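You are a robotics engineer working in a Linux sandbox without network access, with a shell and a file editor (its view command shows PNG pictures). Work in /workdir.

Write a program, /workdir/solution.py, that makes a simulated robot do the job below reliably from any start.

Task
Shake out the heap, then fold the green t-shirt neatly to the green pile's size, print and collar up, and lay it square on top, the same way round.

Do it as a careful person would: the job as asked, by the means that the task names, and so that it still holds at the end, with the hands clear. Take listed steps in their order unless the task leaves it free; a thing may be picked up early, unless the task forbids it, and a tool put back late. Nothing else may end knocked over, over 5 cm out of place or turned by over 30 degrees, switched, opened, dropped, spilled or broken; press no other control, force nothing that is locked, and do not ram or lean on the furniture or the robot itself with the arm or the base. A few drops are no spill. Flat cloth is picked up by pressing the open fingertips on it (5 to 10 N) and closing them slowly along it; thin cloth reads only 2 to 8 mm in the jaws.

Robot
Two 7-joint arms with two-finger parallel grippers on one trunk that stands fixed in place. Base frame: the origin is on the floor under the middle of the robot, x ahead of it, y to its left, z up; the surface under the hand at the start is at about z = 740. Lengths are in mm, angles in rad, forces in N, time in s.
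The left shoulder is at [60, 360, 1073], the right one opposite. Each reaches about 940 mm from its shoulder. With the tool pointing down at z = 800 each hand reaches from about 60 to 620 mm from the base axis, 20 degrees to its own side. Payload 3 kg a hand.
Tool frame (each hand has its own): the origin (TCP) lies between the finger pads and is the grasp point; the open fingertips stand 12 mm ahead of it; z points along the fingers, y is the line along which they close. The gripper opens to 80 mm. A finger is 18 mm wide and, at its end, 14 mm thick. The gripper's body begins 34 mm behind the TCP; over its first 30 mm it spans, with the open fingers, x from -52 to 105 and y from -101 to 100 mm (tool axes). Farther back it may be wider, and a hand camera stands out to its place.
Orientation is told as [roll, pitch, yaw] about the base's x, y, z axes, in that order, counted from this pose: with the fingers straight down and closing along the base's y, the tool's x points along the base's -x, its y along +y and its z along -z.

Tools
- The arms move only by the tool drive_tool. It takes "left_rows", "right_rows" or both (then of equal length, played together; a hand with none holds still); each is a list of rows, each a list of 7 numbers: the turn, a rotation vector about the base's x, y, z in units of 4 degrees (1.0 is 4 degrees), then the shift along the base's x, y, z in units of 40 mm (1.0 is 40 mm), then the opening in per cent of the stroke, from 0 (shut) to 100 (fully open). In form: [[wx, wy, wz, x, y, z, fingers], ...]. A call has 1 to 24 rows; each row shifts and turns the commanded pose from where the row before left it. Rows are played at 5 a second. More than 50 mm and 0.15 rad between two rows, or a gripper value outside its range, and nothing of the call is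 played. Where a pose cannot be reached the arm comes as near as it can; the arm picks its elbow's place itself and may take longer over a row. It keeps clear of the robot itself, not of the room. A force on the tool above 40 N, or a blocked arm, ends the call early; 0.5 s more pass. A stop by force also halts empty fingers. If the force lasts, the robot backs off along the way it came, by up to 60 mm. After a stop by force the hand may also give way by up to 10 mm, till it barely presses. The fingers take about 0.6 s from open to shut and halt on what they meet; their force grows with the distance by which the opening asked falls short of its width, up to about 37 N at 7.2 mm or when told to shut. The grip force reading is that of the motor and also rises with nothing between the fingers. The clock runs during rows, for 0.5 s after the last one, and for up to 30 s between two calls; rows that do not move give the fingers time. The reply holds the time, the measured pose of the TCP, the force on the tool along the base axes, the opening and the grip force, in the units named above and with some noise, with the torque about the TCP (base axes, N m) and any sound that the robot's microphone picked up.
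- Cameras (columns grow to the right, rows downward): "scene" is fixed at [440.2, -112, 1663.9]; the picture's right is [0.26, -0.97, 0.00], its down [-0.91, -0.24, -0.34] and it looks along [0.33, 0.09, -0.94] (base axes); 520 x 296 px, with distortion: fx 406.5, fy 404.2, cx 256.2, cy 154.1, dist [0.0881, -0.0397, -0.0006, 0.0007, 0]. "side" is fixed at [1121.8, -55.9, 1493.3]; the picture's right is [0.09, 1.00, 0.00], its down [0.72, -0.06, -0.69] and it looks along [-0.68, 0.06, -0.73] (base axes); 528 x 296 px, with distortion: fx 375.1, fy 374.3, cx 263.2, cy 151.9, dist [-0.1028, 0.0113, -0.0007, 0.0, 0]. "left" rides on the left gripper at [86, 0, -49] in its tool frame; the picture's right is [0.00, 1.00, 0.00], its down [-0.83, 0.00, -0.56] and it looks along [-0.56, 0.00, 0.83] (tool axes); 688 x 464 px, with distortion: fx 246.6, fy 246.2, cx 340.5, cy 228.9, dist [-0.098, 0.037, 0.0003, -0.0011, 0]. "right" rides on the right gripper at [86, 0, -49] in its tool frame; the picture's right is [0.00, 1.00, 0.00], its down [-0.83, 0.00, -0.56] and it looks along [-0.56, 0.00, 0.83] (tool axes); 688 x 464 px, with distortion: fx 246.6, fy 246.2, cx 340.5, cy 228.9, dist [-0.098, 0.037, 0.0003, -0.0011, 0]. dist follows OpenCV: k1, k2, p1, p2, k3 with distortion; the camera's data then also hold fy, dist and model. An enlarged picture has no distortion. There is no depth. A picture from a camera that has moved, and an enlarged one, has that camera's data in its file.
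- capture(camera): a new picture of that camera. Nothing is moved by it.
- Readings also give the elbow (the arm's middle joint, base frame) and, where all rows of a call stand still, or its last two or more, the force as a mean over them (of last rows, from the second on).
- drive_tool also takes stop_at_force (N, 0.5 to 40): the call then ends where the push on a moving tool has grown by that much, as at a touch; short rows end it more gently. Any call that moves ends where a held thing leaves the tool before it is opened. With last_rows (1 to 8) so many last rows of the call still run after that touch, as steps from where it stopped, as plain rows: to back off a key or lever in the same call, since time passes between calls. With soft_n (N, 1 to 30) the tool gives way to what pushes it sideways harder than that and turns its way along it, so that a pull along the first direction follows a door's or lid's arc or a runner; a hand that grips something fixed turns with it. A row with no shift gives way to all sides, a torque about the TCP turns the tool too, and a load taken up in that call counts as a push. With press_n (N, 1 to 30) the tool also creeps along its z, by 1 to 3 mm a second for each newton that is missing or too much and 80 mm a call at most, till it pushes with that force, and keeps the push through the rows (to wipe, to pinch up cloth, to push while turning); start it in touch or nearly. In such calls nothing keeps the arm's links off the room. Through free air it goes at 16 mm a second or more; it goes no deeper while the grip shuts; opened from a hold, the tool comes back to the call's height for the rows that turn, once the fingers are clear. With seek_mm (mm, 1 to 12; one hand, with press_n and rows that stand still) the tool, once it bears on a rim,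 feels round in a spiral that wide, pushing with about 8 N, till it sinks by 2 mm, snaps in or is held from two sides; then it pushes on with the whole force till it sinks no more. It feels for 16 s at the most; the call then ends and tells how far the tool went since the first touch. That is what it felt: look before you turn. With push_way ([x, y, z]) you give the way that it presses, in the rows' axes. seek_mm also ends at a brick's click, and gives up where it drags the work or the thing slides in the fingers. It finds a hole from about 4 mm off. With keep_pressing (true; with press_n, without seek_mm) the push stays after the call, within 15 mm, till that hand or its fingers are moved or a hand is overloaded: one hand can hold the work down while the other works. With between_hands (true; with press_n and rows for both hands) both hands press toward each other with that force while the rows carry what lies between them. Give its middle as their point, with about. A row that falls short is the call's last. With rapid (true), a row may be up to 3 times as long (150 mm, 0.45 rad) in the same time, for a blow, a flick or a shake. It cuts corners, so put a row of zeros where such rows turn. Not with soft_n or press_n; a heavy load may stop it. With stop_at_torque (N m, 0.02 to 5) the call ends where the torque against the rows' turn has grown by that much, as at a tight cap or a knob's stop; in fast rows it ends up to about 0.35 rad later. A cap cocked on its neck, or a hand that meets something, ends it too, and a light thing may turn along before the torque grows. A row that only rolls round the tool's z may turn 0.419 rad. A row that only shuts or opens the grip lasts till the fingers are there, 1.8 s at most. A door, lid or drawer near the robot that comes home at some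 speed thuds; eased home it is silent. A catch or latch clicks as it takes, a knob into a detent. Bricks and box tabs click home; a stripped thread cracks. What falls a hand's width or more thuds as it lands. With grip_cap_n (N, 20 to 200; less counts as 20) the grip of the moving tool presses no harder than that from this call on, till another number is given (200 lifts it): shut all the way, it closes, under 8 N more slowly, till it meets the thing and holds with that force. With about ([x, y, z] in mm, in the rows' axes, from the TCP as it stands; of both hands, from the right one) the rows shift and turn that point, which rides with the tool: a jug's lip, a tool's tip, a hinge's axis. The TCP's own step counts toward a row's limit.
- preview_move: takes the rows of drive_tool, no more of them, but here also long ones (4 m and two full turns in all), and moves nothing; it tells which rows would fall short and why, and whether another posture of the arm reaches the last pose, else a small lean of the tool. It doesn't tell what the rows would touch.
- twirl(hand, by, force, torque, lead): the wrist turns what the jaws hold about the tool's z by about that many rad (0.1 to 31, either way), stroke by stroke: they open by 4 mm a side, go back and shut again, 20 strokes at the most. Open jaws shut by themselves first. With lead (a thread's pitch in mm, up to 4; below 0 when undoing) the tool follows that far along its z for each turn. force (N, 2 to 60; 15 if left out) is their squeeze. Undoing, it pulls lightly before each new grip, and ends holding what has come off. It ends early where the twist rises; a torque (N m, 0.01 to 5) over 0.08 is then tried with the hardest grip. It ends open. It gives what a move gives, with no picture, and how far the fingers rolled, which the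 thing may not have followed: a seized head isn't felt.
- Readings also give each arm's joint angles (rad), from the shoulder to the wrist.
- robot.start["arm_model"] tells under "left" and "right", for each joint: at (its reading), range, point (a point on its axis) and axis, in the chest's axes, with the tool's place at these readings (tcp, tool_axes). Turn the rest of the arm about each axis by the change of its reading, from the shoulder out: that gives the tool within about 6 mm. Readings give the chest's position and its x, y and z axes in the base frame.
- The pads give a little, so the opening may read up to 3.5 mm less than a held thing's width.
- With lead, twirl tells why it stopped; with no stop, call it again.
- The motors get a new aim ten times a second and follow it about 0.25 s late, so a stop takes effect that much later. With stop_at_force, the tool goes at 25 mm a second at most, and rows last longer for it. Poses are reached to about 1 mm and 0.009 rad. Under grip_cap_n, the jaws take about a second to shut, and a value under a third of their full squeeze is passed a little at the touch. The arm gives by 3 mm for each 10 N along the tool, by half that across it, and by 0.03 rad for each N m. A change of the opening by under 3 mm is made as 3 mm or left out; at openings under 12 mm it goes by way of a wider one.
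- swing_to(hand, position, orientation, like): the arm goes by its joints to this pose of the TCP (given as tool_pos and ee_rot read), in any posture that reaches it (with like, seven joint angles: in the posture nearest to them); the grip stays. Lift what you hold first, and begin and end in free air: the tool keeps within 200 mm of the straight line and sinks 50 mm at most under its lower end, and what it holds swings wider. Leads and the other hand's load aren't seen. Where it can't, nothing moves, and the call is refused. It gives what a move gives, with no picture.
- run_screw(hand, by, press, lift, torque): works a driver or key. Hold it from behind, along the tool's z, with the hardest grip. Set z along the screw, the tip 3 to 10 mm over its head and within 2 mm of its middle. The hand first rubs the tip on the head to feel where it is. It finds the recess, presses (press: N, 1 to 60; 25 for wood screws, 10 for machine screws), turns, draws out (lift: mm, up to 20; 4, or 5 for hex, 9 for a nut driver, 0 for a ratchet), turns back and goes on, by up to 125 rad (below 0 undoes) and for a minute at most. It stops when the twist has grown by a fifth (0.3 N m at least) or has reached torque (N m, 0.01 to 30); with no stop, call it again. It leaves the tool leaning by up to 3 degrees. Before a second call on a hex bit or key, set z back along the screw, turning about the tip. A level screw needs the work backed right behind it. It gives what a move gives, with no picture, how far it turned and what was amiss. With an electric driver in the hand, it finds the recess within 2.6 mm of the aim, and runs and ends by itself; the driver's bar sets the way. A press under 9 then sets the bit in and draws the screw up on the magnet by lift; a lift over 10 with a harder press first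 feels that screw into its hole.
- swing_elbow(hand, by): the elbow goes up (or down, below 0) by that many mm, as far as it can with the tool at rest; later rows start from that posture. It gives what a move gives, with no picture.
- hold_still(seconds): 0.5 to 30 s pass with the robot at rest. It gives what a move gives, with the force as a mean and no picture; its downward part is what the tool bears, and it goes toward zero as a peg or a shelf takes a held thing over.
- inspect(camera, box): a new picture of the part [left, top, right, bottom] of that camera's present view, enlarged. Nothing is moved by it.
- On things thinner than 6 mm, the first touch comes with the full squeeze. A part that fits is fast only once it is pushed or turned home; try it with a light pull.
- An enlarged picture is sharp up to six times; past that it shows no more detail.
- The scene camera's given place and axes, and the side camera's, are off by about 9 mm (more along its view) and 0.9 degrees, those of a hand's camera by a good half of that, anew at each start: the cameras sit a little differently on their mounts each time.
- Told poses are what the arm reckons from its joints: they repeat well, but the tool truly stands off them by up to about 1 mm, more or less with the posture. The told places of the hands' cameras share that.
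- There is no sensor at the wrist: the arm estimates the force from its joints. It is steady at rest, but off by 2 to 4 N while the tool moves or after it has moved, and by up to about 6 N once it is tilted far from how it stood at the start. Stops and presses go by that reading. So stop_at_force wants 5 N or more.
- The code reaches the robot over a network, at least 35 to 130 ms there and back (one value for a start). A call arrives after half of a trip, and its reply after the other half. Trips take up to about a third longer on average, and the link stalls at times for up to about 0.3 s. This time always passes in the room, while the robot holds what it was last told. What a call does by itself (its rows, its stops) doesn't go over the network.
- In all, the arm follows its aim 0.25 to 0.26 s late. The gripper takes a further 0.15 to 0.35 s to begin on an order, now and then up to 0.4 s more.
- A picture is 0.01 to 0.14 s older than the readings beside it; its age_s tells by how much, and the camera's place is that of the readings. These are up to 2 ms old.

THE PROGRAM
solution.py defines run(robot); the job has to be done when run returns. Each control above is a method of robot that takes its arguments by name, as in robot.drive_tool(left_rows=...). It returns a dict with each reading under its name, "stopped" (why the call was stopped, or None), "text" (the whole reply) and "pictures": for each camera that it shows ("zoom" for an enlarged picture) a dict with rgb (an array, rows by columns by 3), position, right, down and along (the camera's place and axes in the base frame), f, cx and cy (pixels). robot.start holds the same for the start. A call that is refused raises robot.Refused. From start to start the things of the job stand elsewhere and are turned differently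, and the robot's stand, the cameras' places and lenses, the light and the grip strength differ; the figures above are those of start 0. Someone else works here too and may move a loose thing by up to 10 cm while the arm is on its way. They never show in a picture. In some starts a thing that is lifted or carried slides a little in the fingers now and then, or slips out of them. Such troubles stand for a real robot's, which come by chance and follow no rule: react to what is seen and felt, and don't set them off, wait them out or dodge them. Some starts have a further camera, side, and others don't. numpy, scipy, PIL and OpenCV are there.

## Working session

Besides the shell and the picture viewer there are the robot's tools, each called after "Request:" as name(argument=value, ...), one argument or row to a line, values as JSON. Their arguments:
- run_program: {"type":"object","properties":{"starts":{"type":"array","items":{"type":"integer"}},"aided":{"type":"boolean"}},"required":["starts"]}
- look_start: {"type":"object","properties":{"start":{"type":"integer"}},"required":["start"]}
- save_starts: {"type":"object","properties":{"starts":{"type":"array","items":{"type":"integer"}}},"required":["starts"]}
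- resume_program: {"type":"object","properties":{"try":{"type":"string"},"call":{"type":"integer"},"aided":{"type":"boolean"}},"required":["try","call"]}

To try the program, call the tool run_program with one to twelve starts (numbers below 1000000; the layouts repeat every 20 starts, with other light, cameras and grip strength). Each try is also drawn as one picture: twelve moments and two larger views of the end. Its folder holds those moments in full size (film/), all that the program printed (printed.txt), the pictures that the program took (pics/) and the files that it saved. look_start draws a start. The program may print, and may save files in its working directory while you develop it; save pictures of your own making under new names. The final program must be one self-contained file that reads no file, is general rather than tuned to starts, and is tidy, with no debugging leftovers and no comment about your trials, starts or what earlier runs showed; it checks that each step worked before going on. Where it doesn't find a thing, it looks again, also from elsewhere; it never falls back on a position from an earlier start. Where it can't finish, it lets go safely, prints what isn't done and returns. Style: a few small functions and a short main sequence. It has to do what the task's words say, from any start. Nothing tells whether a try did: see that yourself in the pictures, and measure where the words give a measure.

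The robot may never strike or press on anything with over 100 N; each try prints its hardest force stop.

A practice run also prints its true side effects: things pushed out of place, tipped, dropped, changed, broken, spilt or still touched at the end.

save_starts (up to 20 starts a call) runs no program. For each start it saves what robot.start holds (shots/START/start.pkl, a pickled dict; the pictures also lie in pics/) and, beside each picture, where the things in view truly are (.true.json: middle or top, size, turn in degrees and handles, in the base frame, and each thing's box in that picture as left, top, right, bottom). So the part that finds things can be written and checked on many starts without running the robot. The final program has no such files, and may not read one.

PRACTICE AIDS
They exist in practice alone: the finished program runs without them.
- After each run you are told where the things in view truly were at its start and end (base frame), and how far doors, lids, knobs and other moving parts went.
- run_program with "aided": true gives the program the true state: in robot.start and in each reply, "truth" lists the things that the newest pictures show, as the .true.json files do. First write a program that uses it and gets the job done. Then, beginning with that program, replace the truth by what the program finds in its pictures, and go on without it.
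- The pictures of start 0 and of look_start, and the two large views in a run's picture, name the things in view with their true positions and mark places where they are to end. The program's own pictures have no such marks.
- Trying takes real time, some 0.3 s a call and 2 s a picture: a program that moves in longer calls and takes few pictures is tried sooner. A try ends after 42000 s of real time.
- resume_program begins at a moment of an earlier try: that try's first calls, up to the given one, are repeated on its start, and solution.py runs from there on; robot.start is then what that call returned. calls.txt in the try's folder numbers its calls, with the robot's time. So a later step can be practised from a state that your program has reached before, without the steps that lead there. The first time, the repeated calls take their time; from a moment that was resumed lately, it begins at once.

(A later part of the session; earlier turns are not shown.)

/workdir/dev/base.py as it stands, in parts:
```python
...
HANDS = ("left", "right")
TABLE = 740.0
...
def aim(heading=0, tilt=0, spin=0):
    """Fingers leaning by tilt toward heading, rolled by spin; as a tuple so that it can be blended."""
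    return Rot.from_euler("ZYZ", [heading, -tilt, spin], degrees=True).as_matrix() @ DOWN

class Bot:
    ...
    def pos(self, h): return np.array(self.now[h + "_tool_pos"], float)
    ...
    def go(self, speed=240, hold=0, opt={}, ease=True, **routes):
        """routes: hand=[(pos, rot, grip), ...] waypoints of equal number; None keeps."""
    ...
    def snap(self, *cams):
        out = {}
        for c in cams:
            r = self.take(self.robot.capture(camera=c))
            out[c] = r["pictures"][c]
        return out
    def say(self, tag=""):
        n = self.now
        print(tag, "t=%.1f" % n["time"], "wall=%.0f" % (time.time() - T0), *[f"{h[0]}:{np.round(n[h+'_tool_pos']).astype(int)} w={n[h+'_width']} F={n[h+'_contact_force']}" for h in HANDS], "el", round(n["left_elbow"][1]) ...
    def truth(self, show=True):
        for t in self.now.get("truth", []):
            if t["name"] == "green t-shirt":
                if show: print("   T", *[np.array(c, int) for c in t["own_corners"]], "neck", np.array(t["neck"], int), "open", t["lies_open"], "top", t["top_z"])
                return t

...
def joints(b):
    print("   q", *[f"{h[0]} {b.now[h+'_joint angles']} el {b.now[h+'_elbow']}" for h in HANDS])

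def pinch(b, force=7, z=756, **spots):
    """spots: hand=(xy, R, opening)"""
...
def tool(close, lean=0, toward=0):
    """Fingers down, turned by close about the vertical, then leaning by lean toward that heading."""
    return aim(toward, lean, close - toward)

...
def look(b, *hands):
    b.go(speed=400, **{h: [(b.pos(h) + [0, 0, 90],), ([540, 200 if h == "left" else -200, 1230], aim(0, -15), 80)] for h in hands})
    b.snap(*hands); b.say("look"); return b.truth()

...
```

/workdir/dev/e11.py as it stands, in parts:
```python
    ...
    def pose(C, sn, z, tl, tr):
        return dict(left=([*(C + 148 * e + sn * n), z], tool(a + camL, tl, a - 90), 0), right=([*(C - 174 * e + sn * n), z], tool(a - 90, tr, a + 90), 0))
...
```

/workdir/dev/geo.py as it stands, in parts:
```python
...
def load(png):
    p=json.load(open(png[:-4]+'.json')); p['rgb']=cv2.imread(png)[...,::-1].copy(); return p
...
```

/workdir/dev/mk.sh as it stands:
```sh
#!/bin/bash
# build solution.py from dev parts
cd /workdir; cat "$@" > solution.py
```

Request:
run_program(
  starts=[0,1,2,3],
  aided=true,
)

```text
start 0: the program ran to its end; ended at 15 s after 6 calls; force stops 0; side effects: none; picture: runs/016_start0/film.png
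truly, at the start (base frame, mm): green t-shirt middle [698.0, -232.0, 784.0], its own corners (two of the hem, then the upper outer ends) [[792.0, -225.0, 743.0], [688.0, -251.0, 742.0], [779.0, -107.0, 752.0], [767.0, -292.0, 741.0]], the middle of its top edge [589.0, -201.0, 744.0], 12% lying open; folded green t-shirt middle [836.0, 265.0, 769.0], turned -83.0 degrees; folded green t-shirt middle [841.0, 264.0, 749.0], turned -86.0 degrees
truly, at the end (base frame, mm): green t-shirt middle [698.0, -232.0, 784.0], its own corners (two of the hem, then the upper outer ends) [[792.0, -225.0, 743.0], [688.0, -251.0, 742.0], [779.0, -107.0, 752.0], [767.0, -292.0, 741.0]], the middle of its top edge [589.0, -201.0, 744.0], 12% lying open; folded green t-shirt middle [836.0, 265.0, 769.0], turned -83.0 degrees; folded green t-shirt middle [841.0, 264.0, 749.0], turned -86.0 degrees; green pourer middle [610.0, 397.0, 456.0], turned -60.0 degrees; yellow pourer middle [610.0, 339.0, 456.0], turned 70.0 degrees; red pourer middle [610.0, 281.0, 456.0], turned -160.0 degrees; purple pourer middle [610.0, 223.0, 456.0], turned 130.0 degrees; pourer block middle [610.0, 310.0, 428.0], turned 0.0 degrees; black prep board middle [845.0, 320.0, 411.0], turned 0.0 degrees
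  MISS left 16 [804.  57. 900.]
pick None ['left hand out of reach, approached as far as the arm can: row 5 (row 5: joint 7 at its end (1 is at the shoulder); short by 17.0 mm and 0.0 rad)']
   q l [0.843, 1.515, -1.599, 0.777, 1.55, 1.625, 2.072] el [331.1, 180.1, 1093.0] r [0.209, 0.227, 0.344, 2.281, -0.127, 0.649, 1.782] el [197.8, -302.1, 1363.2]
  MISS left 198 [ 839.  180. 1290.]
  MISS right 146 [ 547.   44. 1290.]
lift None ['left hand out of reach, approached as far as the arm can: row 5 (row 5: joint 7 at its end (1 is at the shoulder); short by 57.0 mm and 0.052 rad)']
   q l [0.62, 1.248, -1.602, 0.569, 1.578, 1.77, 2.072] el [351.0, 253.0, 1175.9] r [0.155, 0.079, 0.41, 1.803, 0.323, 1.237, 1.59] el [154.0, -312.0, 1382.0]
  MISS left 288 [ 752.  366. 1290.]
  MISS right 275 [ 460.  230. 1290.]
touch None ['right hand out of reach, approached as far as the arm can: row 1 (row 1: the arm would meet the other arm; short by 19.0 mm and 0.052 rad)']
   q l [0.675, 1.129, -1.388, 0.698, 1.311, 1.716, 2.007] el [339.1, 241.0, 1195.0] r [0.159, 0.084, 0.412, 1.796, 0.33, 1.237, 1.593] el [155.2, -310.9, 1381.9]
rev None []
   q l [0.716, 1.115, -1.281, 0.958, 1.454, 1.506, 1.819] el [334.0, 226.0, 1191.0] r [0.201, 0.234, 0.419, 1.826, 0.284, 1.054, 1.609] el [196.9, -298.0, 1363.1]
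fin None []
   q l [0.527, 0.902, -0.733, 1.681, 0.771, 0.869, 1.463] el [335.0, 264.1, 1221.1] r [1.061, 0.915, -0.044, 1.382, 0.265, 0.763, 1.986] el [210.0, -99.0, 1200.1]

start 1: the program ran to its end; ended at 17 s after 6 calls; force stops 0; side effects: none; picture: runs/016_start1/film.png
truly, at the start (base frame, mm): green t-shirt middle [698.0, -233.0, 784.0], its own corners (two of the hem, then the upper outer ends) [[792.0, -225.0, 743.0], [688.0, -251.0, 742.0], [779.0, -108.0, 752.0], [767.0, -292.0, 741.0]], the middle of its top edge [589.0, -201.0, 744.0], 12% lying open; folded green t-shirt middle [781.0, 319.0, 769.0], turned -96.0 degrees; folded green t-shirt middle [785.0, 306.0, 749.0], turned -98.0 degrees
truly, at the end (base frame, mm): green t-shirt middle [698.0, -233.0, 784.0], its own corners (two of the hem, then the upper outer ends) [[792.0, -225.0, 743.0], [688.0, -251.0, 742.0], [779.0, -108.0, 752.0], [767.0, -292.0, 741.0]], the middle of its top edge [589.0, -201.0, 744.0], 12% lying open; folded green t-shirt middle [781.0, 319.0, 769.0], turned -96.0 degrees; folded green t-shirt middle [785.0, 306.0, 749.0], turned -98.0 degrees; green pourer middle [610.0, 397.0, 456.0], turned -60.0 degrees; yellow pourer middle [610.0, 339.0, 456.0], turned 70.0 degrees; red pourer middle [610.0, 281.0, 456.0], turned -160.0 degrees; pourer block middle [610.0, 310.0, 428.0], turned 0.0 degrees; purple pourer middle [610.0, 223.0, 456.0], turned 130.0 degrees; black prep board middle [845.0, 320.0, 411.0], turned 0.0 degrees
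  MISS left 46 [769.  67. 900.]
  MISS right 19 [ 505. -118.  900.]
pick None ['left hand out of reach, approached as far as the arm can: row 4 (row 4: joint 7 at its end (1 is at the shoulder); short by 20.0 mm and 0.0 rad)']
   q l [1.049, 1.511, -1.66, 1.155, 1.552, 1.676, 2.073] el [288.0, 128.1, 1099.0] r [0.284, 0.113, 0.204, 2.37, -0.04, 0.658, 1.482] el [166.9, -310.8, 1377.9]
  MISS left 222 [ 846.  198. 1290.]
  MISS right 202 [ 582.   14. 1290.]
lift None ['left hand out of reach, approached as far as the arm can: row 4 (row 4: joint 7 at its end (1 is at the shoulder); short by 32.0 mm and 0.035 rad)']
   q l [0.864, 1.299, -1.707, 0.956, 1.55, 1.765, 2.07] el [317.9, 184.0, 1169.1] r [0.262, 0.073, 0.23, 1.901, 0.26, 1.213, 1.353] el [155.2, -315.0, 1382.0]
touch None []
   q l [0.595, 0.951, -1.782, 0.89, 1.361, 2.066, 1.806] el [309.8, 287.8, 1270.8] r [0.351, 0.284, 0.4, 1.414, 0.951, 1.395, 1.545] el [200.9, -274.0, 1354.8]
rev None []
   q l [0.761, 1.272, -1.567, 1.016, 1.721, 1.567, 1.943] el [335.9, 211.0, 1166.0] r [0.333, 0.314, 0.201, 1.674, 0.307, 1.208, 1.368] el [219.9, -287.0, 1349.1]
fin None []
   q l [0.7, 0.915, -0.88, 1.824, 0.922, 0.874, 1.543] el [316.9, 227.1, 1224.1] r [0.838, 0.789, 0.183, 1.63, 0.049, 0.672, 1.892] el [236.9, -141.0, 1238.1]

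start 2: the program ran to its end; ended at 12 s after 6 calls; force stops 0; side effects: none; picture: runs/016_start2/film.png
truly, at the start (base frame, mm): green t-shirt middle [698.0, -233.0, 784.0], its own corners (two of the hem, then the upper outer ends) [[792.0, -225.0, 743.0], [688.0, -251.0, 742.0], [779.0, -108.0, 752.0], [767.0, -292.0, 741.0]], the middle of its top edge [589.0, -201.0, 744.0], 12% lying open; folded green t-shirt middle [768.0, 250.0, 769.0], turned -72.0 degrees; folded green t-shirt middle [772.0, 243.0, 749.0], turned -75.0 degrees
truly, at the end (base frame, mm): green t-shirt middle [698.0, -233.0, 784.0], its own corners (two of the hem, then the upper outer ends) [[792.0, -225.0, 743.0], [688.0, -251.0, 742.0], [779.0, -108.0, 752.0], [767.0, -292.0, 741.0]], the middle of its top edge [589.0, -201.0, 744.0], 12% lying open; folded green t-shirt middle [768.0, 250.0, 769.0], turned -72.0 degrees; folded green t-shirt middle [772.0, 243.0, 749.0], turned -75.0 degrees; green pourer middle [610.0, 397.0, 456.0], turned -60.0 degrees; yellow pourer middle [610.0, 339.0, 456.0], turned 70.0 degrees; red pourer middle [610.0, 281.0, 456.0], turned -160.0 degrees; purple pourer middle [610.0, 223.0, 456.0], turned 130.0 degrees; pourer block middle [610.0, 310.0, 428.0], turned 0.0 degrees; black prep board middle [845.0, 320.0, 411.0], turned 0.0 degrees
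pick None []
   q l [0.325, 1.148, 0.154, 0.695, -0.147, 1.3, -0.707] el [360.9, 244.8, 1128.1] r [0.23, 0.227, 0.323, 2.279, -0.117, 0.654, 1.77] el [197.9, -301.2, 1362.9]
  MISS left 205 [ 839.  180. 1290.]
  MISS right 146 [ 547.   44. 1290.]
lift None ['left hand out of reach, approached as far as the arm can: row 5 (row 5: the arm is stretched; short by 59.0 mm and 0.052 rad)']
   q l [0.213, 1.007, 0.206, 0.483, -0.047, 1.539, -0.822] el [359.9, 278.1, 1173.9] r [0.178, 0.077, 0.387, 1.805, 0.323, 1.234, 1.59] el [154.0, -311.9, 1381.8]
touch None []
   q l [-0.131, 0.707, 0.201, 0.469, 0.028, 1.895, -1.107] el [326.0, 379.0, 1260.9] r [0.323, 0.309, 0.56, 1.436, 0.883, 1.126, 1.686] el [200.1, -267.2, 1352.9]
rev None []
   q l [-0.01, 0.782, 0.309, 1.033, 0.15, 1.093, -1.002] el [339.0, 338.0, 1241.9] r [0.264, 0.232, 0.349, 1.82, 0.307, 1.063, 1.592] el [196.3, -294.0, 1363.0]
fin None []
   q l [-0.152, 0.714, 0.061, 1.719, -0.098, 0.719, -1.168] el [327.1, 396.1, 1257.9] r [1.073, 0.916, -0.056, 1.381, 0.274, 0.761, 1.986] el [207.9, -98.1, 1199.9]

start 3: the program ran to its end; ended at 11 s after 6 calls; force stops 0; side effects: none; picture: runs/016_start3/film.png
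truly, at the start (base frame, mm): green t-shirt middle [698.0, -233.0, 784.0], its own corners (two of the hem, then the upper outer ends) [[792.0, -225.0, 743.0], [688.0, -251.0, 742.0], [779.0, -108.0, 752.0], [767.0, -292.0, 741.0]], the middle of its top edge [589.0, -201.0, 744.0], 12% lying open; folded green t-shirt middle [804.0, 323.0, 769.0], turned -96.0 degrees; folded green t-shirt middle [808.0, 310.0, 749.0], turned -99.0 degrees
truly, at the end (base frame, mm): green t-shirt middle [698.0, -233.0, 784.0], its own corners (two of the hem, then the upper outer ends) [[792.0, -225.0, 743.0], [688.0, -251.0, 742.0], [779.0, -108.0, 752.0], [767.0, -292.0, 741.0]], the middle of its top edge [589.0, -201.0, 744.0], 12% lying open; folded green t-shirt middle [804.0, 323.0, 769.0], turned -96.0 degrees; folded green t-shirt middle [808.0, 310.0, 749.0], turned -99.0 degrees; green pourer middle [610.0, 397.0, 456.0], turned -60.0 degrees; yellow pourer middle [610.0, 339.0, 456.0], turned 70.0 degrees; red pourer middle [610.0, 281.0, 456.0], turned -160.0 degrees; purple pourer middle [610.0, 223.0, 456.0], turned 130.0 degrees; pourer block middle [610.0, 310.0, 428.0], turned 0.0 degrees; black prep board middle [845.0, 320.0, 411.0], turned 0.0 degrees
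  MISS left 57 [836.  41. 900.]
  MISS right 23 [525. -42. 900.]
pick None ['left hand out of reach, approached as far as the arm can: row 4 (row 4: the arm is stretched; short by 28.0 mm and 0.0 rad)']
   q l [0.319, 1.229, 0.136, 0.45, -0.131, 1.463, -0.927] el [364.9, 247.0, 1101.9] r [0.302, 0.241, 0.279, 2.196, -0.093, 0.714, 1.95] el [198.9, -293.0, 1360.9]
  MISS left 242 [ 827.  148. 1290.]
  MISS right 250 [ 516.   64. 1290.]
lift None ['left hand out of reach, approached as far as the arm can: row 3 (row 3: the arm is stretched; short by 11.0 mm and 0.0 rad)']
   q l [0.258, 1.044, 0.145, 0.511, -0.028, 1.522, -0.981] el [361.1, 268.1, 1161.9] r [0.269, 0.079, 0.34, 2.049, 0.183, 0.96, 1.813] el [150.9, -306.0, 1382.2]
  MISS left 96 [ 773.  347. 1290.]
  MISS right 79 [ 462.  263. 1290.]
touch None ['left hand out of reach, approached as far as the arm can: row 6 (row 6: the arm is stretched; short by 23.0 mm and 0.0 rad)']
   q l [0.024, 0.819, 0.129, 0.452, 0.056, 1.813, -1.183] el [346.0, 342.0, 1228.9] r [0.361, 0.211, 0.49, 1.616, 0.764, 0.97, 1.796] el [175.1, -275.1, 1367.1]
rev None []
   q l [0.042, 0.798, 0.288, 0.993, 0.194, 1.168, -1.138] el [340.1, 325.0, 1237.0] r [0.318, 0.15, 0.353, 1.941, 0.333, 0.942, 1.791] el [169.1, -293.8, 1373.9]
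  MISS left 7 [756. 411. 810.]
fin None []
   q l [-0.093, 0.789, 0.037, 1.58, -0.072, 0.77, -1.337] el [341.0, 382.7, 1237.1] r [1.286, 1.1, -0.393, 1.112, 0.593, 0.918, 2.073] el [178.9, -64.8, 1148.8]
```

```bash
cd /workdir; for f in e4 e5 e6 e7 e8; do echo "== $f"; cat dev/$f.py; done; python3 -c "
import pickle
S=pickle.load(open('shots/0/start.pkl','rb'));print(S['arm_model']['left']['range'],S['arm_model']['right']['range'])"; cat runs/009_start2/printed.txt | cut -c1-220; cat runs/010_start2/printed.txt | cut -c1-220
```

```text
== e4

def run(robot):
    b = Bot(robot)
    D = 760
    def both(pts, y=300, **k):
        b.go(left=[([x, y, z], aim(-10, tl, -80)) for x, z, tl in pts], right=[([x, y - D, z], aim(0, tl)) for x, z, tl in pts], **k)
    both([(450, 1350, 30)], speed=250, hold=5)
    b.snap("side"); b.say("rest"); b.truth()
    both([(900, 1350, 60)], speed=749, ease=False)
    b.say("swung")
    for i in range(14):
        b.snap("side"); t = b.truth(False)
        print("  %.2f" % b.now["time"], np.round(b.pos("left")[[0, 2]]), np.array(t["own_corners"], int)[[1, 3]][:, [0, 2]].ravel(), np.array(t["neck"], int)[[0, 2]], np.array(t["centre"], int)[[0, 2]], b.now["pictures"]["side"].get("age_s"))
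    both([(940, 1270, 70)], speed=200, hold=1)
    both([(800, 1080, 45), (560, 850, 10), (380, 800, 0)], speed=250)
    b.snap("side", "scene"); b.say("down"); b.truth()
    b.go(speed=250, left=[([450, 290, 850], aim(-10, 0, -80)), ([530, 280, 810],)], right=[([450, -420, 850], aim()), ([540, -370, 780],)])
    b.go(right=(None, None, 50))
    b.go(speed=400, right=[(b.pos("right") + [0, 0, 100],), ([540, -200, 1230], aim(0, -15), 80)])
    b.snap("right", "side", "scene"); b.say("end"); b.truth()
== e5

def run(robot):
    b = Bot(robot)
    def piles(tag):
        b.snap("scene")
        print(tag, [(np.array(t["centre"], int).tolist(), t["yaw"]) for t in b.now["truth"] if t["name"].startswith("folded")])
    def timed(tag, pts, rapid=True):
        t0 = b.now["time"]; q0 = np.array(b.now["right_joint angles"])
        b.play({"right": [(b.pos("right") + 0.96 * (np.array(p, float) - b.pos("right")), R, 80) for p, R in pts]}) if np.linalg.norm(b.pos("right") - pts[0][0]) < 155 else (b.go(right=(np.array(pts[0][0]) + 145 * (b.pos("right") - pts[0][0]) / np.linalg.norm(b.pos("right") - pts[0][0]),)), timed(tag + "*", pts))
        print(tag, "rows", len(pts), "dt %.2f" % (b.now["time"] - t0 - 0.5), "dq", np.round(np.array(b.now["right_joint angles"]) - q0, 2), np.round(b.pos("right")))
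    R = aim(0, 45, 90)
    b.go(speed=400, right=([500, -360, 1250], R))
    timed("x150", [([650, -360, 1250], R)])
    timed("x150", [([800, -360, 1250], R)])
    timed("x100", [([900, -360, 1250], R)])
    timed("z150", [([900, -360, 1100], R)])
    timed("back3", [([750, -360, 1100], R), ([600, -360, 1100], R), ([450, -360, 1100], R)])
    timed("fwd3", [([600, -360, 1100], R), ([750, -360, 1100], R), ([900, -360, 1100], R)])
    timed("back4", [([800, -360, 1100], R), ([700, -360, 1100], R), ([600, -360, 1100], R), ([500, -360, 1100], R)])
    timed("fwd6", [([500 + 60 * i, -360, 1100], R) for i in range(1, 7)])
    timed("y3", [([800, -230, 1100], R), ([760, -90, 1100], R), ([700, 40, 1100], R)])
    timed("z3", [([700, 40, 1250], R), ([700, 40, 1400], R)])
    for z in (1250, 1150):
        for x in (960, 980, 1000):
            b.go(speed=240, right=([x, -360, z], aim(0, 75, 90)))
            b.say("reach")
    b.go(speed=400, right=([560, -200, 1100], aim()))
    piles("before")
    pinch(b, z=795, left=([720, 300], aim(-90), 40))
    b.go(speed=200, left=(b.pos("left") + [0, 0, 60],))
    b.say("lifted"); piles("pinched")
    b.go(left=(None, None, 40))
    b.go(speed=200, left=([720, 300, 795],))
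    b.go(hold=1, opt=dict(press_n=7), left=(None,))
    b.go(speed=100, opt=dict(press_n=7), left=(b.pos("left") + [-25, 0, 0],))
    b.say("stroked"); piles("stroked")
    b.go(speed=200, left=(b.pos("left") + [0, 0, 100],))
    piles("end")
== e6

def run(robot):
    b = Bot(robot)
    t = b.truth()
    f, a = pose_of((0, 11), t["neck"], (345, 160), t["own_corners"][3])
    p = np.array([*f(143, 50), TABLE]); Rp = reach("right", p + [0, 0, 14], a + 90)
    print(np.round(Rp, 2))
    pinch2(b, right=(p, Rp, 50))
    if b.width("right") < 1: return
    L, R = np.array([-79, 597, 0]), lambda tl: tool(90, tl, 0)
    def side(pts, **k):
        b.go(right=[([x, y, z], R(tl)) for x, y, z, tl in pts], left=[(L + [x, y, z], tool(-90, tl, 0)) for x, y, z, tl in pts], **k)
    side([(800, -300, 1100, 30), (800, -300, 1330, 45)], speed=300, hold=2)
    b.snap("side", "left", "right"); b.say("side hold"); b.truth(); joints(b)
    side([(970, -300, 1270, 75)], speed=200, hold=1)
    side([(800, -315, 1085, 45), (560, -330, 840, 10), (497, -335, 775, 0)], speed=250)
    b.snap("side", "scene"); b.say("laid"); b.truth(); joints(b)
    b.go(speed=150, left=[([450, 262, 825],), ([520, 260, 835],), ([585, 258, 800],)])
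    b.go(left=(None, None, 40), right=(None, None, 40))
    look(b, "left", "right"); b.snap("side", "scene")
== e7

def run(robot):
    b = Bot(robot)
    pinch2(b, right=([772, -345, TABLE], tool(90), 40), left=([770, 240, 779], tool(-90), 40))
    def side(pts, D=630, **k):
        b.go(right=[([x, -345, z], tool(90, tl)) for x, z, tl in pts], left=[([x, -345 + D, max(z, 798)], tool(-90, tl)) for x, z, tl in pts], **k)
    side([(700, 950, 0), (750, 1300, 20)], D=615, speed=300)
    b.say("615")
    side([(750, 1300, 20)], D=635, hold=3)
    b.snap("side", "scene"); b.say("side hold"); b.truth()
    side([(750, 1265, 20), (520, 1030, 0), (800, 760, 0)], D=630, speed=200)
    side([(800, 757, 0)], D=620)
    b.go(left=(None, None, 30), right=(None, None, 30))
    look(b, "left", "right"); b.snap("side", "scene")
== e8

def pair(b, pts, half, **k):
    """pts: (x, y, z, turn, lean, toward)"""
    out = {"left": [], "right": []}
    for x, y, z, turn, lean, toward in pts:
        d = half * np.array([-np.sin(np.radians(turn)), np.cos(np.radians(turn)), 0])
        s = np.clip(-turn / 90, 0, 1)
        out["left"].append((np.array([x, y, z]) + d, tool(turn + 62, lean, toward)))
        out["right"].append((np.array([x, y, z]) - d, Rot.from_euler("x", -22 * s, degrees=True).inv().as_matrix() @ tool(turn, lean * (1 - s), toward)))
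    b.go(**out, **k)

def run(robot):
    b = Bot(robot)
    pinch2(b, right=([548, -25, TABLE + 2], tool(-90, 22, 90), 50), left=([787, -25, TABLE + 4], tool(-28, 12, -28), 40))
    if min(b.width(h) for h in HANDS) < 1: return
    pair(b, [(668, -25, 950, -90, 10, -28), (668, -25, 1180, -90, 10, -28)], 122, speed=200)
    b.snap("side", "scene"); b.say("hang"); b.truth(); joints(b)
    pair(b, [(700, -40, 1180, -45, 20, 0), (720, -60, 1180, 0, 30, 0)], 122, speed=300, hold=1)
    b.snap("side", "scene"); b.say("turned"); b.truth(); joints(b)
    pair(b, [(900, -100, 1130, 0, 60, 0), (700, -100, 920, 0, 25, 0), (530, -100, 762, 0, 0, 0)], 122, speed=250)
    b.go(left=(None, None, 30), right=(None, None, 30))
    look(b, "left", "right"); b.snap("side", "scene")
[[-2.86234, 2.86234], [-1.72788, 1.72788], [-2.86234, 2.86234], [0.10472, 3.03687], [-2.86234, 2.86234], [-0.57596, 3.12414], [-3.64774, 2.07694]] [[-2.86234, 2.86234], [-1.72788, 1.72788], [-2.86234, 2.86234], [0.10472, 3.03687], [-2.86234, 2.86234], [-0.57596, 3.12414], [-3.64774, 2.07694]]
down t=39.5 wall=128 l:[494 311 786] w=2.6 F=[1.7, -2.3, 0.4] r:[ 494 -451  786] w=3.4 F=[0.5, 0.4, -1.1] el 333
look t=43.1 wall=165 l:[494 311 786] w=2.6 F=[0.3, -0.7, 0.2] r:[ 540 -200 1230] w=80.1 F=[0.3, -1.0, -0.5] el 333
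   T [506 319 761] [730   6 742] [ 482 -419  661] [943  23 748] neck [ 771 -316  742] open 0.64 top 792.0
pose [ 778.03223071 -324.4585892 ] 39.73917269895869 [536.39750289 313.44552453]
  MISS right 8 [ 855. -193.  755.]
shut t=50.4 wall=226 l:[494 311 786] w=2.6 F=[0.6, -0.8, 0.1] r:[ 855 -194  758] w=0.0 F=[-1.3, -1.0, 6.0] el 333
side hold t=53.8 wall=256 l:[ 722  297 1329] w=2.6 F=[0.0, -0.8, -0.6] r:[ 800 -299 1326] w=0.0 F=[1.6, -1.7, -0.1] el 355
   T [ 748  300 1303] [810 348 900] [487 213 598] [816 198 780] neck [627 -23 742] open 0.31 top 1328.0
   q l [0.194, -0.058, -0.086, 1.787, -0.133, 0.632, -1.391] el [124.0, 355.0, 1392.9] r [0.077, 0.199, 0.017, 1.473, -0.112, 0.688, -1.424] el [203.0, -347.9, 1367.0]
laid t=59.7 wall=310 l:[418 262 775] w=2.6 F=[2.3, -0.6, 0.3] r:[ 496 -335  776] w=0.0 F=[1.9, -1.5, -1.0] el 307
   T [438 264 756] [811 383 781] [467 265 663] [817 198 780] neck [632 -16 742] open 0.37 top 848.0
   q l [0.358, 0.267, -0.058, 2.775, 0.136, 0.099, -1.408] el [214.0, 307.0, 1355.9] r [0.005, 0.356, 0.04, 2.58, -0.054, 0.199, -1.471] el [247.0, -355.9, 1340.9]
look t=66.1 wall=368 l:[ 539  201 1229] w=79.3 F=[-0.4, -1.1, 0.1] r:[ 540 -201 1229] w=80.1 F=[1.8, -0.8, -2.1] el 337
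   T [548 260 782] [812 383 781] [466 266 665] [817 198 780] neck [632 -16 742] open 0.36 top 847.0
   T [506 319 761] [730   6 742] [ 482 -419  661] [943  23 748] neck [ 771 -316  742] open 0.64 top 792.0
[[ 0.58 -0.77  0.27]
 [-0.7  -0.64 -0.32]
 [ 0.42  0.   -0.91]]
shut t=54.2 wall=177 l:[494 310 786] w=2.6 F=[0.6, -0.8, 0.2] r:[ 858 -194  757] w=5.2 F=[-2.1, -1.6, 8.2] el 333
side hold t=57.5 wall=208 l:[ 721  296 1329] w=2.6 F=[0.8, -0.1, -1.7] r:[ 799 -300 1324] w=4.7 F=[0.3, -1.9, -2.2] el 355
   T [ 747  299 1305] [762 248 891] [ 807 -272  814] [ 854 -211 1127] neck [ 832 -338 1194] open 0.16 top 1328.0
   q l [0.195, -0.059, -0.087, 1.791, -0.138, 0.627, -1.389] el [122.9, 355.0, 1392.8] r [-0.021, 0.201, 0.124, 1.47, -0.138, 0.7, -1.414] el [204.0, -352.8, 1365.8]
laid t=63.7 wall=258 l:[419 263 775] w=2.6 F=[1.0, 0.0, -0.2] r:[ 498 -335  774] w=4.7 F=[2.1, 0.1, 0.8] el 312
   T [436 260 761] [838 251 781] [ 928 -268  741] [ 689 -222  753] neck [ 611 -364  743] open 0.74 top 793.0
   q l [0.312, 0.267, -0.026, 2.773, 0.091, 0.099, -1.372] el [216.0, 311.9, 1356.0] r [-0.084, 0.367, 0.105, 2.566, -0.19, 0.215, -1.372] el [249.8, -367.1, 1339.1]
look t=69.8 wall=294 l:[ 540  199 1230] w=79.6 F=[1.0, -1.5, -0.4] r:[ 540 -200 1230] w=79.8 F=[1.3, -0.8, 0.3] el 336
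   T [564 259 762] [841 250 781] [ 928 -268  741] [ 690 -222  753] neck [ 615 -367  742] open 0.72 top 793.0
```

View /workdir/runs/009_start2/film.png

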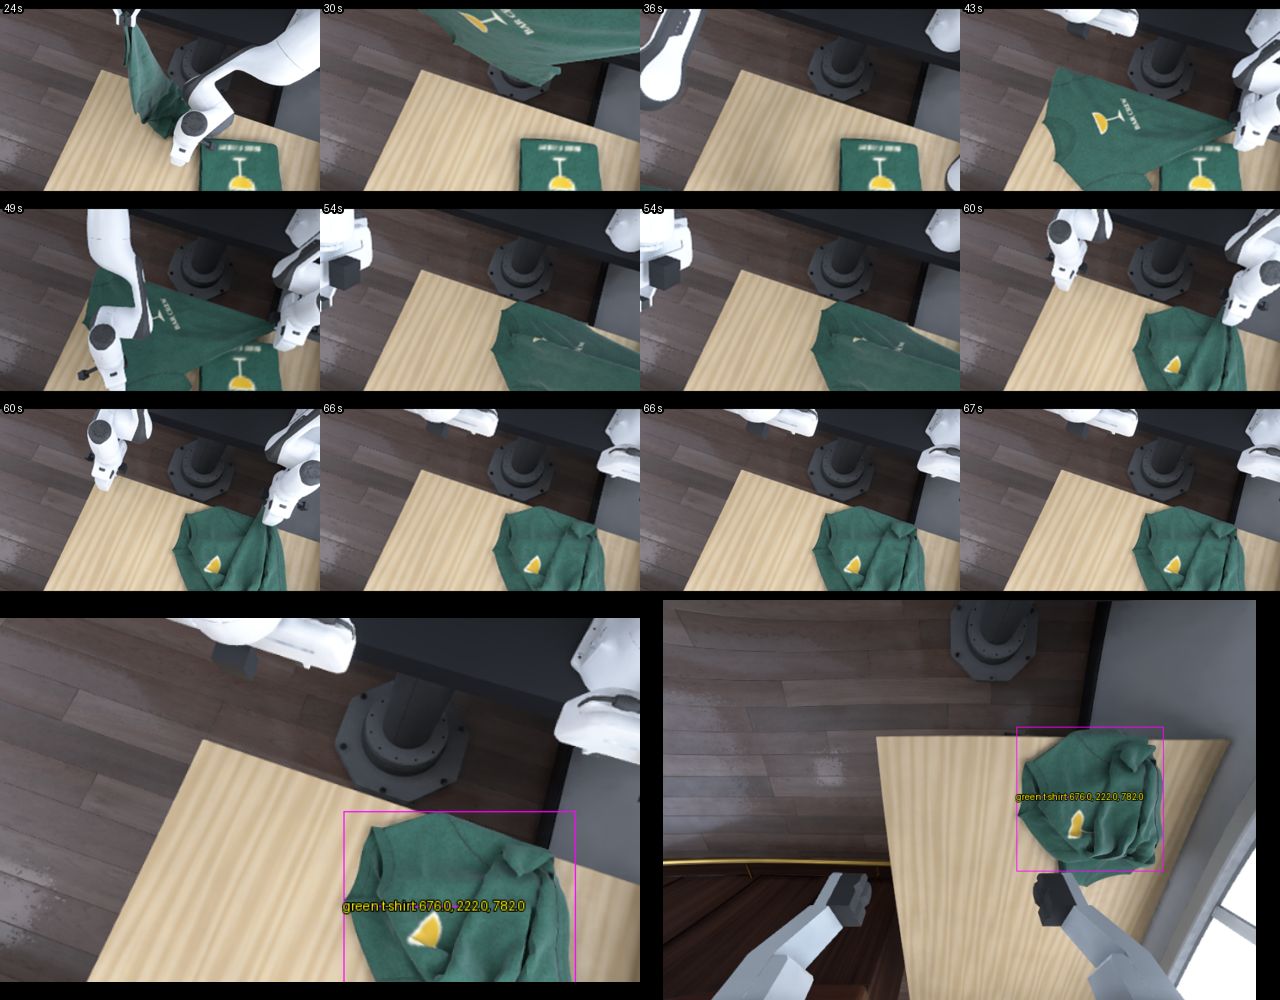

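```bash
cd /workdir; cat > dev/e12.py <<'E'

def piles(b, tag=""):
    for cam in ("side", "left"):
        b.snap(cam)
        ps = [t for t in b.now["truth"] if t["name"].startswith("folded")]
        if len(ps) == 2: break
    ps.sort(key=lambda t: -t["centre"][2])
    print(tag, [(t["centre"][:2], t["yaw"] + 90) for t in ps])
    return np.array([*ps[0]["centre"][:2], ps[0]["yaw"] + 90])

def on(pose, e, n, z):
    a = np.radians(pose[2])
    return np.array([pose[0] + e * np.cos(a) - n * np.sin(a), pose[1] + e * np.sin(a) + n * np.cos(a), z])

def run(robot):
    b = Bot(robot)
    home = piles(b, "start")
    work = np.array([600, 220, 28.])
    def top(p, z):
        return dict(left=(on(p, 20, 60, z), tool(p[2] + 60), 30), right=(on(p, -140, -105, z), tool(p[2] + 30, 18, p[2] + 30), 30))
    b.go(speed=300, **top(home, 880))
    b.go(speed=200, **top(home, 797))
    b.go(hold=3, opt=dict(press_n=15, push_way=[0, 0, -1]), left=(None,), right=(None,)); b.say("pressed")
    z = {h: b.pos(h)[2] for h in HANDS}
    ways = [top(home + (work - home) * t, 0) for t in np.linspace(0, 1, 7)[1:]]
    b.go(speed=100, opt=dict(press_n=15, push_way=[0, 0, -1]), **{h: [(w[h][0] + [0, 0, z[h]], *w[h][1:]) for w in ways] for h in HANDS}); b.say("dragged")
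    b.go(speed=300, **{h: (b.pos(h) + [0, 0, 80],) for h in HANDS})
    now = piles(b, "work")
    def hem(p, gap, z):
        return dict(left=(on(p, -195 - gap, 125, z), tool(p[2], 20, p[2]), 0), right=(on(p, -195 - gap, -125, z), tool(p[2], 20, p[2]), 0))
    b.go(speed=300, **hem(now, 30, 880)); b.go(speed=200, **hem(now, 30, 758)); b.say("behind")
    ways = [hem(now + (home - now) * t, 0, 758) for t in np.linspace(0, 1, 7)]
    b.go(speed=100, **{h: [w[h] for w in ways] for h in HANDS}); b.say("pushed"); joints(b)
    b.go(speed=200, **hem(home, 40, 880))
    piles(b, "end")
E
dev/mk.sh dev/base.py dev/e12.py
```

```text
(no output)
```

Request:
run_program(
  starts=[11,18,5,14],
  aided=true,
)

```text
start 11: the program ran to its end; ended at 17 s after 12 calls; force stops 0; side effects: staff pile was pushed out of place; picture: runs/017_start11/film.png
truly, at the start (base frame, mm): green t-shirt middle [682.0, -187.0, 784.0], its own corners (two of the hem, then the upper outer ends) [[588.0, -195.0, 743.0], [692.0, -169.0, 742.0], [601.0, -313.0, 752.0], [613.0, -128.0, 741.0]], the middle of its top edge [791.0, -219.0, 744.0], 12% lying open; folded green t-shirt middle [781.0, 270.0, 769.0], turned -109.0 degrees; folded green t-shirt middle [780.0, 271.0, 749.0], turned -112.0 degrees
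truly, at the end (base frame, mm): green t-shirt middle [682.0, -187.0, 784.0], its own corners (two of the hem, then the upper outer ends) [[588.0, -195.0, 743.0], [692.0, -169.0, 742.0], [601.0, -313.0, 752.0], [613.0, -128.0, 741.0]], the middle of its top edge [791.0, -219.0, 744.0], 12% lying open; folded green t-shirt middle [602.0, 222.0, 769.0], turned -63.0 degrees; folded green t-shirt middle [605.0, 208.0, 749.0], turned -65.0 degrees
start [([781.0, 270.0], -19.0), ([780.0, 271.0], -22.0)]
pressed t=5.4 wall=5 l:[820 319 787] w=30.8 F=[-8.3, 1.0, 13.0] r:[614 217 789] w=30.0 F=[-2.1, -4.0, 10.5] el 335
dragged t=9.0 wall=12 l:[594 284 787] w=29.2 F=[9.0, 6.2, 14.3] r:[527  64 789] w=29.8 F=[4.4, 4.3, 12.9] el 290
  MISS left 11 [594. 284. 867.]
  MISS right 9 [527.  64. 869.]
work [([602.0, 222.0], 27.0), ([605.0, 208.0], 25.0)]
  MISS left 86 [345. 231. 758.]
  MISS right 76 [458.   8. 758.]
behind t=14.1 wall=17 l:[345 232 844] w=0.0 F=[-0.4, 0.6, 1.6] r:[458   8 834] w=0.0 F=[0.9, 1.4, -0.5] el 326
  MISS left 376 [637. 452. 758.]
  MISS right 231 [556. 215. 758.]
pushed t=14.9 wall=18 l:[345 232 843] w=0.0 F=[-0.5, 0.8, 0.0] r:[464  12 818] w=0.0 F=[0.5, -0.8, 0.0] el 323
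   q l [-0.255, -0.134, 0.583, 2.964, -1.299, 0.18, 2.079] el [96.0, 322.9, 1394.9] r [0.654, 0.435, -0.021, 2.33, -0.948, 0.054, 1.1] el [225.9, -235.0, 1325.1]
stopped: stopped in row 8 (left hand): the arm was blocked (forearm on something outside); the commanded pose is now the measured one
  MISS left 140 [599. 465. 880.]
  MISS right 91 [518. 228. 880.]
end [([602.0, 222.0], 27.0), ([605.0, 208.0], 25.0)]

start 18: the program ran to its end; ended at 18 s after 12 calls; force stops 0; side effects: staff pile was pushed out of place; picture: runs/017_start18/film.png
truly, at the start (base frame, mm): green t-shirt middle [698.0, -233.0, 784.0], its own corners (two of the hem, then the upper outer ends) [[792.0, -225.0, 743.0], [688.0, -251.0, 742.0], [779.0, -108.0, 752.0], [767.0, -292.0, 741.0]], the middle of its top edge [589.0, -201.0, 744.0], 12% lying open; folded green t-shirt middle [784.0, 341.0, 769.0], turned -97.0 degrees; folded green t-shirt middle [787.0, 329.0, 749.0], turned -100.0 degrees
truly, at the end (base frame, mm): green t-shirt middle [698.0, -233.0, 784.0], its own corners (two of the hem, then the upper outer ends) [[792.0, -225.0, 743.0], [688.0, -251.0, 742.0], [779.0, -108.0, 752.0], [767.0, -292.0, 741.0]], the middle of its top edge [589.0, -201.0, 744.0], 12% lying open; folded green t-shirt middle [603.0, 221.0, 769.0], turned -63.0 degrees; folded green t-shirt middle [606.0, 207.0, 749.0], turned -66.0 degrees
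start [([784.0, 341.0], -7.0), ([787.0, 329.0], -10.0)]
pressed t=5.6 wall=5 l:[811 398 787] w=30.4 F=[-2.6, -0.3, 10.2] r:[633 254 790] w=30.4 F=[-5.2, -1.2, 8.9] el 364
dragged t=8.8 wall=12 l:[594 285 787] w=29.6 F=[6.5, 8.1, 14.8] r:[528  64 789] w=30.4 F=[-0.1, 5.3, 16.2] el 294
  MISS left 9 [594. 285. 867.]
  MISS right 10 [528.  64. 869.]
work [([603.0, 221.0], 27.0), ([606.0, 207.0], 24.0)]
  MISS left 90 [346. 230. 758.]
  MISS right 76 [459.   7. 758.]
behind t=13.4 wall=17 l:[346 230 848] w=0.0 F=[-1.5, 0.3, 1.4] r:[459   8 834] w=0.0 F=[-1.7, 1.3, -0.6] el 347
  MISS left 377 [606. 489. 758.]
  MISS right 263 [575. 241. 758.]
pushed t=14.2 wall=17 l:[346 230 846] w=0.0 F=[-0.5, -0.2, 1.5] r:[464  10 819] w=0.0 F=[-2.6, -0.9, -2.0] el 337
   q l [0.086, -0.127, 0.244, 2.96, -1.306, 0.227, 2.079] el [98.0, 337.1, 1397.0] r [0.688, 0.429, -0.051, 2.339, -0.901, 0.052, 1.068] el [221.9, -232.1, 1325.9]
stopped: stopped in row 9 (left hand): the arm was blocked (forearm on something outside); the commanded pose is now the measured one
  MISS left 93 [566. 494. 880.]
  MISS right 58 [536. 246. 880.]
end [([603.0, 221.0], 27.0), ([606.0, 207.0], 24.0)]

start 5: the program ran to its end; ended at 16 s after 12 calls; force stops 2, the hardest at 48 N; side effects: none; picture: runs/017_start5/film.png
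truly, at the start (base frame, mm): green t-shirt middle [698.0, -233.0, 784.0], its own corners (two of the hem, then the upper outer ends) [[792.0, -225.0, 743.0], [688.0, -251.0, 742.0], [779.0, -108.0, 752.0], [767.0, -292.0, 741.0]], the middle of its top edge [589.0, -201.0, 744.0], 12% lying open; folded green t-shirt middle [841.0, 276.0, 769.0], turned -107.0 degrees; folded green t-shirt middle [841.0, 276.0, 749.0], turned -109.0 degrees
truly, at the end (base frame, mm): green t-shirt middle [698.0, -233.0, 784.0], its own corners (two of the hem, then the upper outer ends) [[792.0, -225.0, 743.0], [688.0, -251.0, 742.0], [779.0, -108.0, 752.0], [767.0, -292.0, 741.0]], the middle of its top edge [589.0, -201.0, 744.0], 12% lying open; folded green t-shirt middle [841.0, 276.0, 769.0], turned -107.0 degrees; folded green t-shirt middle [841.0, 276.0, 749.0], turned -109.0 degrees
start [([841.0, 276.0], -17.0), ([841.0, 276.0], -19.0)]
  MISS left 12 [878. 328. 880.]
  MISS right 8 [676. 217. 880.]
  MISS left 64 [878. 328. 797.]
  MISS right 43 [676. 217. 797.]
pressed t=5.9 wall=5 l:[867 326 839] w=29.7 F=[0.4, 0.8, -0.7] r:[676 212 816] w=30.4 F=[1.2, -0.7, 0.4] el 346
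dragged t=6.7 wall=6 l:[867 327 840] w=29.7 F=[0.2, 0.0, 0.1] r:[664 202 810] w=30.4 F=[1.3, 0.0, 1.0] el 347
work [([841.0, 276.0], -17.0), ([841.0, 276.0], -19.0)]
stopped: stopped in row 7 (left hand): the force on the tool passed its limit at 48 N (the readings are from after the stop); the commanded pose is now the measured one
  MISS left 43 [662. 461. 880.]
  MISS right 12 [589. 222. 880.]
stopped: stopped in row 3 (left hand): the arm was blocked (forearm on something outside); the commanded pose is now the measured one
  MISS left 124 [662. 461. 758.]
  MISS right 108 [589. 222. 758.]
behind t=12.6 wall=11 l:[694 438 875] w=0.0 F=[4.1, -4.4, 1.7] r:[600 219 866] w=0.0 F=[1.5, -1.4, 0.6] el 407
stopped: stopped in row 3 (left hand): the arm was blocked; the commanded pose is now the measured one
  MISS left 92 [691. 453. 758.]
  MISS right 81 [618. 213. 758.]
pushed t=14.9 wall=12 l:[694 434 848] w=0.0 F=[0.5, 0.5, -0.6] r:[604 218 837] w=0.0 F=[1.2, -1.9, 0.9] el 402
   q l [-0.23, 0.515, 0.12, 2.094, 0.173, 0.236, -0.489] el [282.9, 402.1, 1308.0] r [0.881, 1.005, -0.028, 1.162, -0.38, 0.845, 1.332] el [260.0, -121.0, 1172.1]
stopped: stopped in row 2 (left hand): the force on the tool passed its limit at 40 N (the readings are from after the stop); the commanded pose is now the measured one
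  MISS left 52 [653. 464. 880.]
  MISS right 41 [580. 225. 880.]
end [([841.0, 276.0], -17.0), ([841.0, 276.0], -19.0)]

start 14: the program ran to its end; ended at 15 s after 12 calls; force stops 0; side effects: staff pile was pushed out of place; picture: runs/017_start14/film.png
truly, at the start (base frame, mm): green t-shirt middle [698.0, -233.0, 784.0], its own corners (two of the hem, then the upper outer ends) [[792.0, -225.0, 743.0], [688.0, -251.0, 742.0], [779.0, -108.0, 752.0], [767.0, -292.0, 741.0]], the middle of its top edge [589.0, -201.0, 744.0], 12% lying open; folded green t-shirt middle [723.0, 273.0, 769.0], turned -82.0 degrees; folded green t-shirt middle [727.0, 274.0, 749.0], turned -84.0 degrees
truly, at the end (base frame, mm): green t-shirt middle [698.0, -233.0, 784.0], its own corners (two of the hem, then the upper outer ends) [[792.0, -225.0, 743.0], [688.0, -251.0, 742.0], [779.0, -108.0, 752.0], [767.0, -292.0, 741.0]], the middle of its top edge [589.0, -201.0, 744.0], 12% lying open; folded green t-shirt middle [603.0, 222.0, 769.0], turned -62.0 degrees; folded green t-shirt middle [607.0, 208.0, 749.0], turned -65.0 degrees
start [([723.0, 273.0], 8.0), ([727.0, 274.0], 6.0)]
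pressed t=5.0 wall=4 l:[735 335 787] w=30.4 F=[0.5, 2.6, 10.8] r:[599 149 790] w=30.6 F=[-5.2, -5.5, 13.2] el 345
dragged t=7.2 wall=9 l:[594 285 787] w=28.8 F=[7.3, 6.7, 14.0] r:[529  64 790] w=30.6 F=[5.4, 3.0, 15.2] el 313
  MISS left 10 [594. 285. 867.]
  MISS right 9 [529.  64. 870.]
work [([603.0, 222.0], 28.0), ([607.0, 208.0], 25.0)]
  MISS left 86 [346. 227. 758.]
  MISS right 76 [463.   6. 758.]
behind t=12.2 wall=14 l:[346 227 844] w=0.0 F=[-0.4, 2.2, 0.9] r:[463   6 834] w=0.0 F=[0.1, 0.5, -0.2] el 325
  MISS left 235 [513. 370. 758.]
  MISS right 150 [547. 122. 758.]
pushed t=13.1 wall=15 l:[345 227 842] w=0.0 F=[-0.7, 1.3, 0.8] r:[469   9 819] w=0.0 F=[-0.7, 0.1, 0.0] el 321
   q l [-0.251, -0.131, 0.602, 2.958, -1.274, 0.194, 2.093] el [96.9, 321.0, 1395.0] r [0.796, 0.433, -0.147, 2.367, -0.667, 0.002, 0.853] el [212.9, -220.9, 1326.1]
end [([603.0, 222.0], 28.0), ([607.0, 208.0], 25.0)]
```

```bash
cd /workdir; cat > dev/p0.py <<'E'

def piles(b, tag=""):
    for cam in ("side", "left", "scene"):
        try: b.snap(cam)
        except Exception: continue
        ps = [t for t in b.now["truth"] if t["name"].startswith("folded")]
        if len(ps) == 2: break
    ps.sort(key=lambda t: -t["centre"][2])
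    print(tag, [(t["centre"][:2], t["yaw"] + 90) for t in ps])
    return np.array([*ps[0]["centre"][:2], ps[0]["yaw"] + 90])

def on(pose, e, n, z):
    a = np.radians(pose[2])
    return np.array([pose[0] + e * np.cos(a) - n * np.sin(a), pose[1] + e * np.sin(a) + n * np.cos(a), z])

WORK = np.array([600, 225, 28.])

def drag_pile(b, home, work, z0=797):
    def top(p, z):
        return dict(left=(on(p, -10, 60, z), tool(p[2] - 60, 10, p[2] + 30), 30), right=(on(p, -140, -105, z), tool(p[2] + 30, 18, p[2] + 30), 30))
    b.go(speed=300, **top(home, 880))
    b.go(speed=200, **top(home, z0))
    b.go(hold=3, opt=dict(press_n=15, push_way=[0, 0, -1]), left=(None,), right=(None,)); b.say("pressed")
    z = {h: b.pos(h)[2] for h in HANDS}
    ways = [top(home + (work - home) * t, 0) for t in np.linspace(0, 1, 7)[1:]]
    b.go(speed=100, opt=dict(press_n=15, push_way=[0, 0, -1]), **{h: [(w[h][0] + [0, 0, z[h]], *w[h][1:]) for w in ways] for h in HANDS}); b.say("dragged")
    b.go(speed=300, **{h: (b.pos(h) + [0, 0, 80],) for h in HANDS})
E
cat > dev/p1.py <<'E'

def run(robot):
    b = Bot(robot)
    c = np.array(b.truth()["own_corners"]); mid = np.array(b.truth(False)["centre"])
    drag_pile(b, piles(b, "start"), WORK); piles(b, "work")
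    d = (mid - c[2])[:2]; d /= np.linalg.norm(d)
    b.go(speed=400, left=([620, 250, 1000], aim(-50, 25, -30)), right=([*c[2][:2], 950], aim()))
    pinch(b, right=(c[2][:2] + d * 8, aim(), 60))
    b.go(speed=350, right=[([650, -180, 1100], aim(20, 20)), ([620, -60, 1620], aim(25, 60))], hold=2)
    b.snap("left", "right", "side"); b.say("hang"); t = b.truth()
    c = np.array(t["own_corners"])
    low = int(np.argmin(c[:, 2])); L = 1620 - c[low, 2]
    p = b.pos("right")
    p1 = p + [650 - c[low, 0], -20 - c[low, 1], TABLE - c[low, 2]]
    b.go(speed=250, right=[(p1,), (p1 + [0, -260, -230], aim(10, 40))], left=([560, 130, 1050], aim(-40, 0, 0)))
    b.snap("left", "right", "side"); b.say("laid"); t = b.truth()
    c = np.array(t["own_corners"])
    pinch(b, left=(c[low, :2] + [0, -18], aim(-90, 0, 0), 60))
    D = L - 35
    b.go(speed=300, left=[([650, 0, 950], aim(-90, 0)), ([620, 310, 1320], aim(-10, 30, -80))], right=[(None,), ([620, 310 - D, 1320], aim(0, 30))])
    b.snap("left", "right", "side"); b.say("diag"); b.truth()
    def both(pts, y=310, **k):
        b.go(left=[([x, y, z], aim(-10, tl, -80)) for x, z, tl in pts], right=[([x, y - D, z], aim(0, tl)) for x, z, tl in pts], **k)
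    both([(480, 1250, 10), (490, 1170, 10), (800, 890, 20), (925, 800, 32)], speed=250)
    b.snap("side"); b.say("down"); b.truth()
    b.go(left=(None, None, 40), right=(None, None, 40))
    b.go(speed=300, **{h: (b.pos(h) + [-30, 0, 90],) for h in HANDS})
    look(b, "left", "right"); b.snap("side", "scene")
E
dev/mk.sh dev/base.py dev/p0.py dev/p1.py
```

```text
(no output)
```

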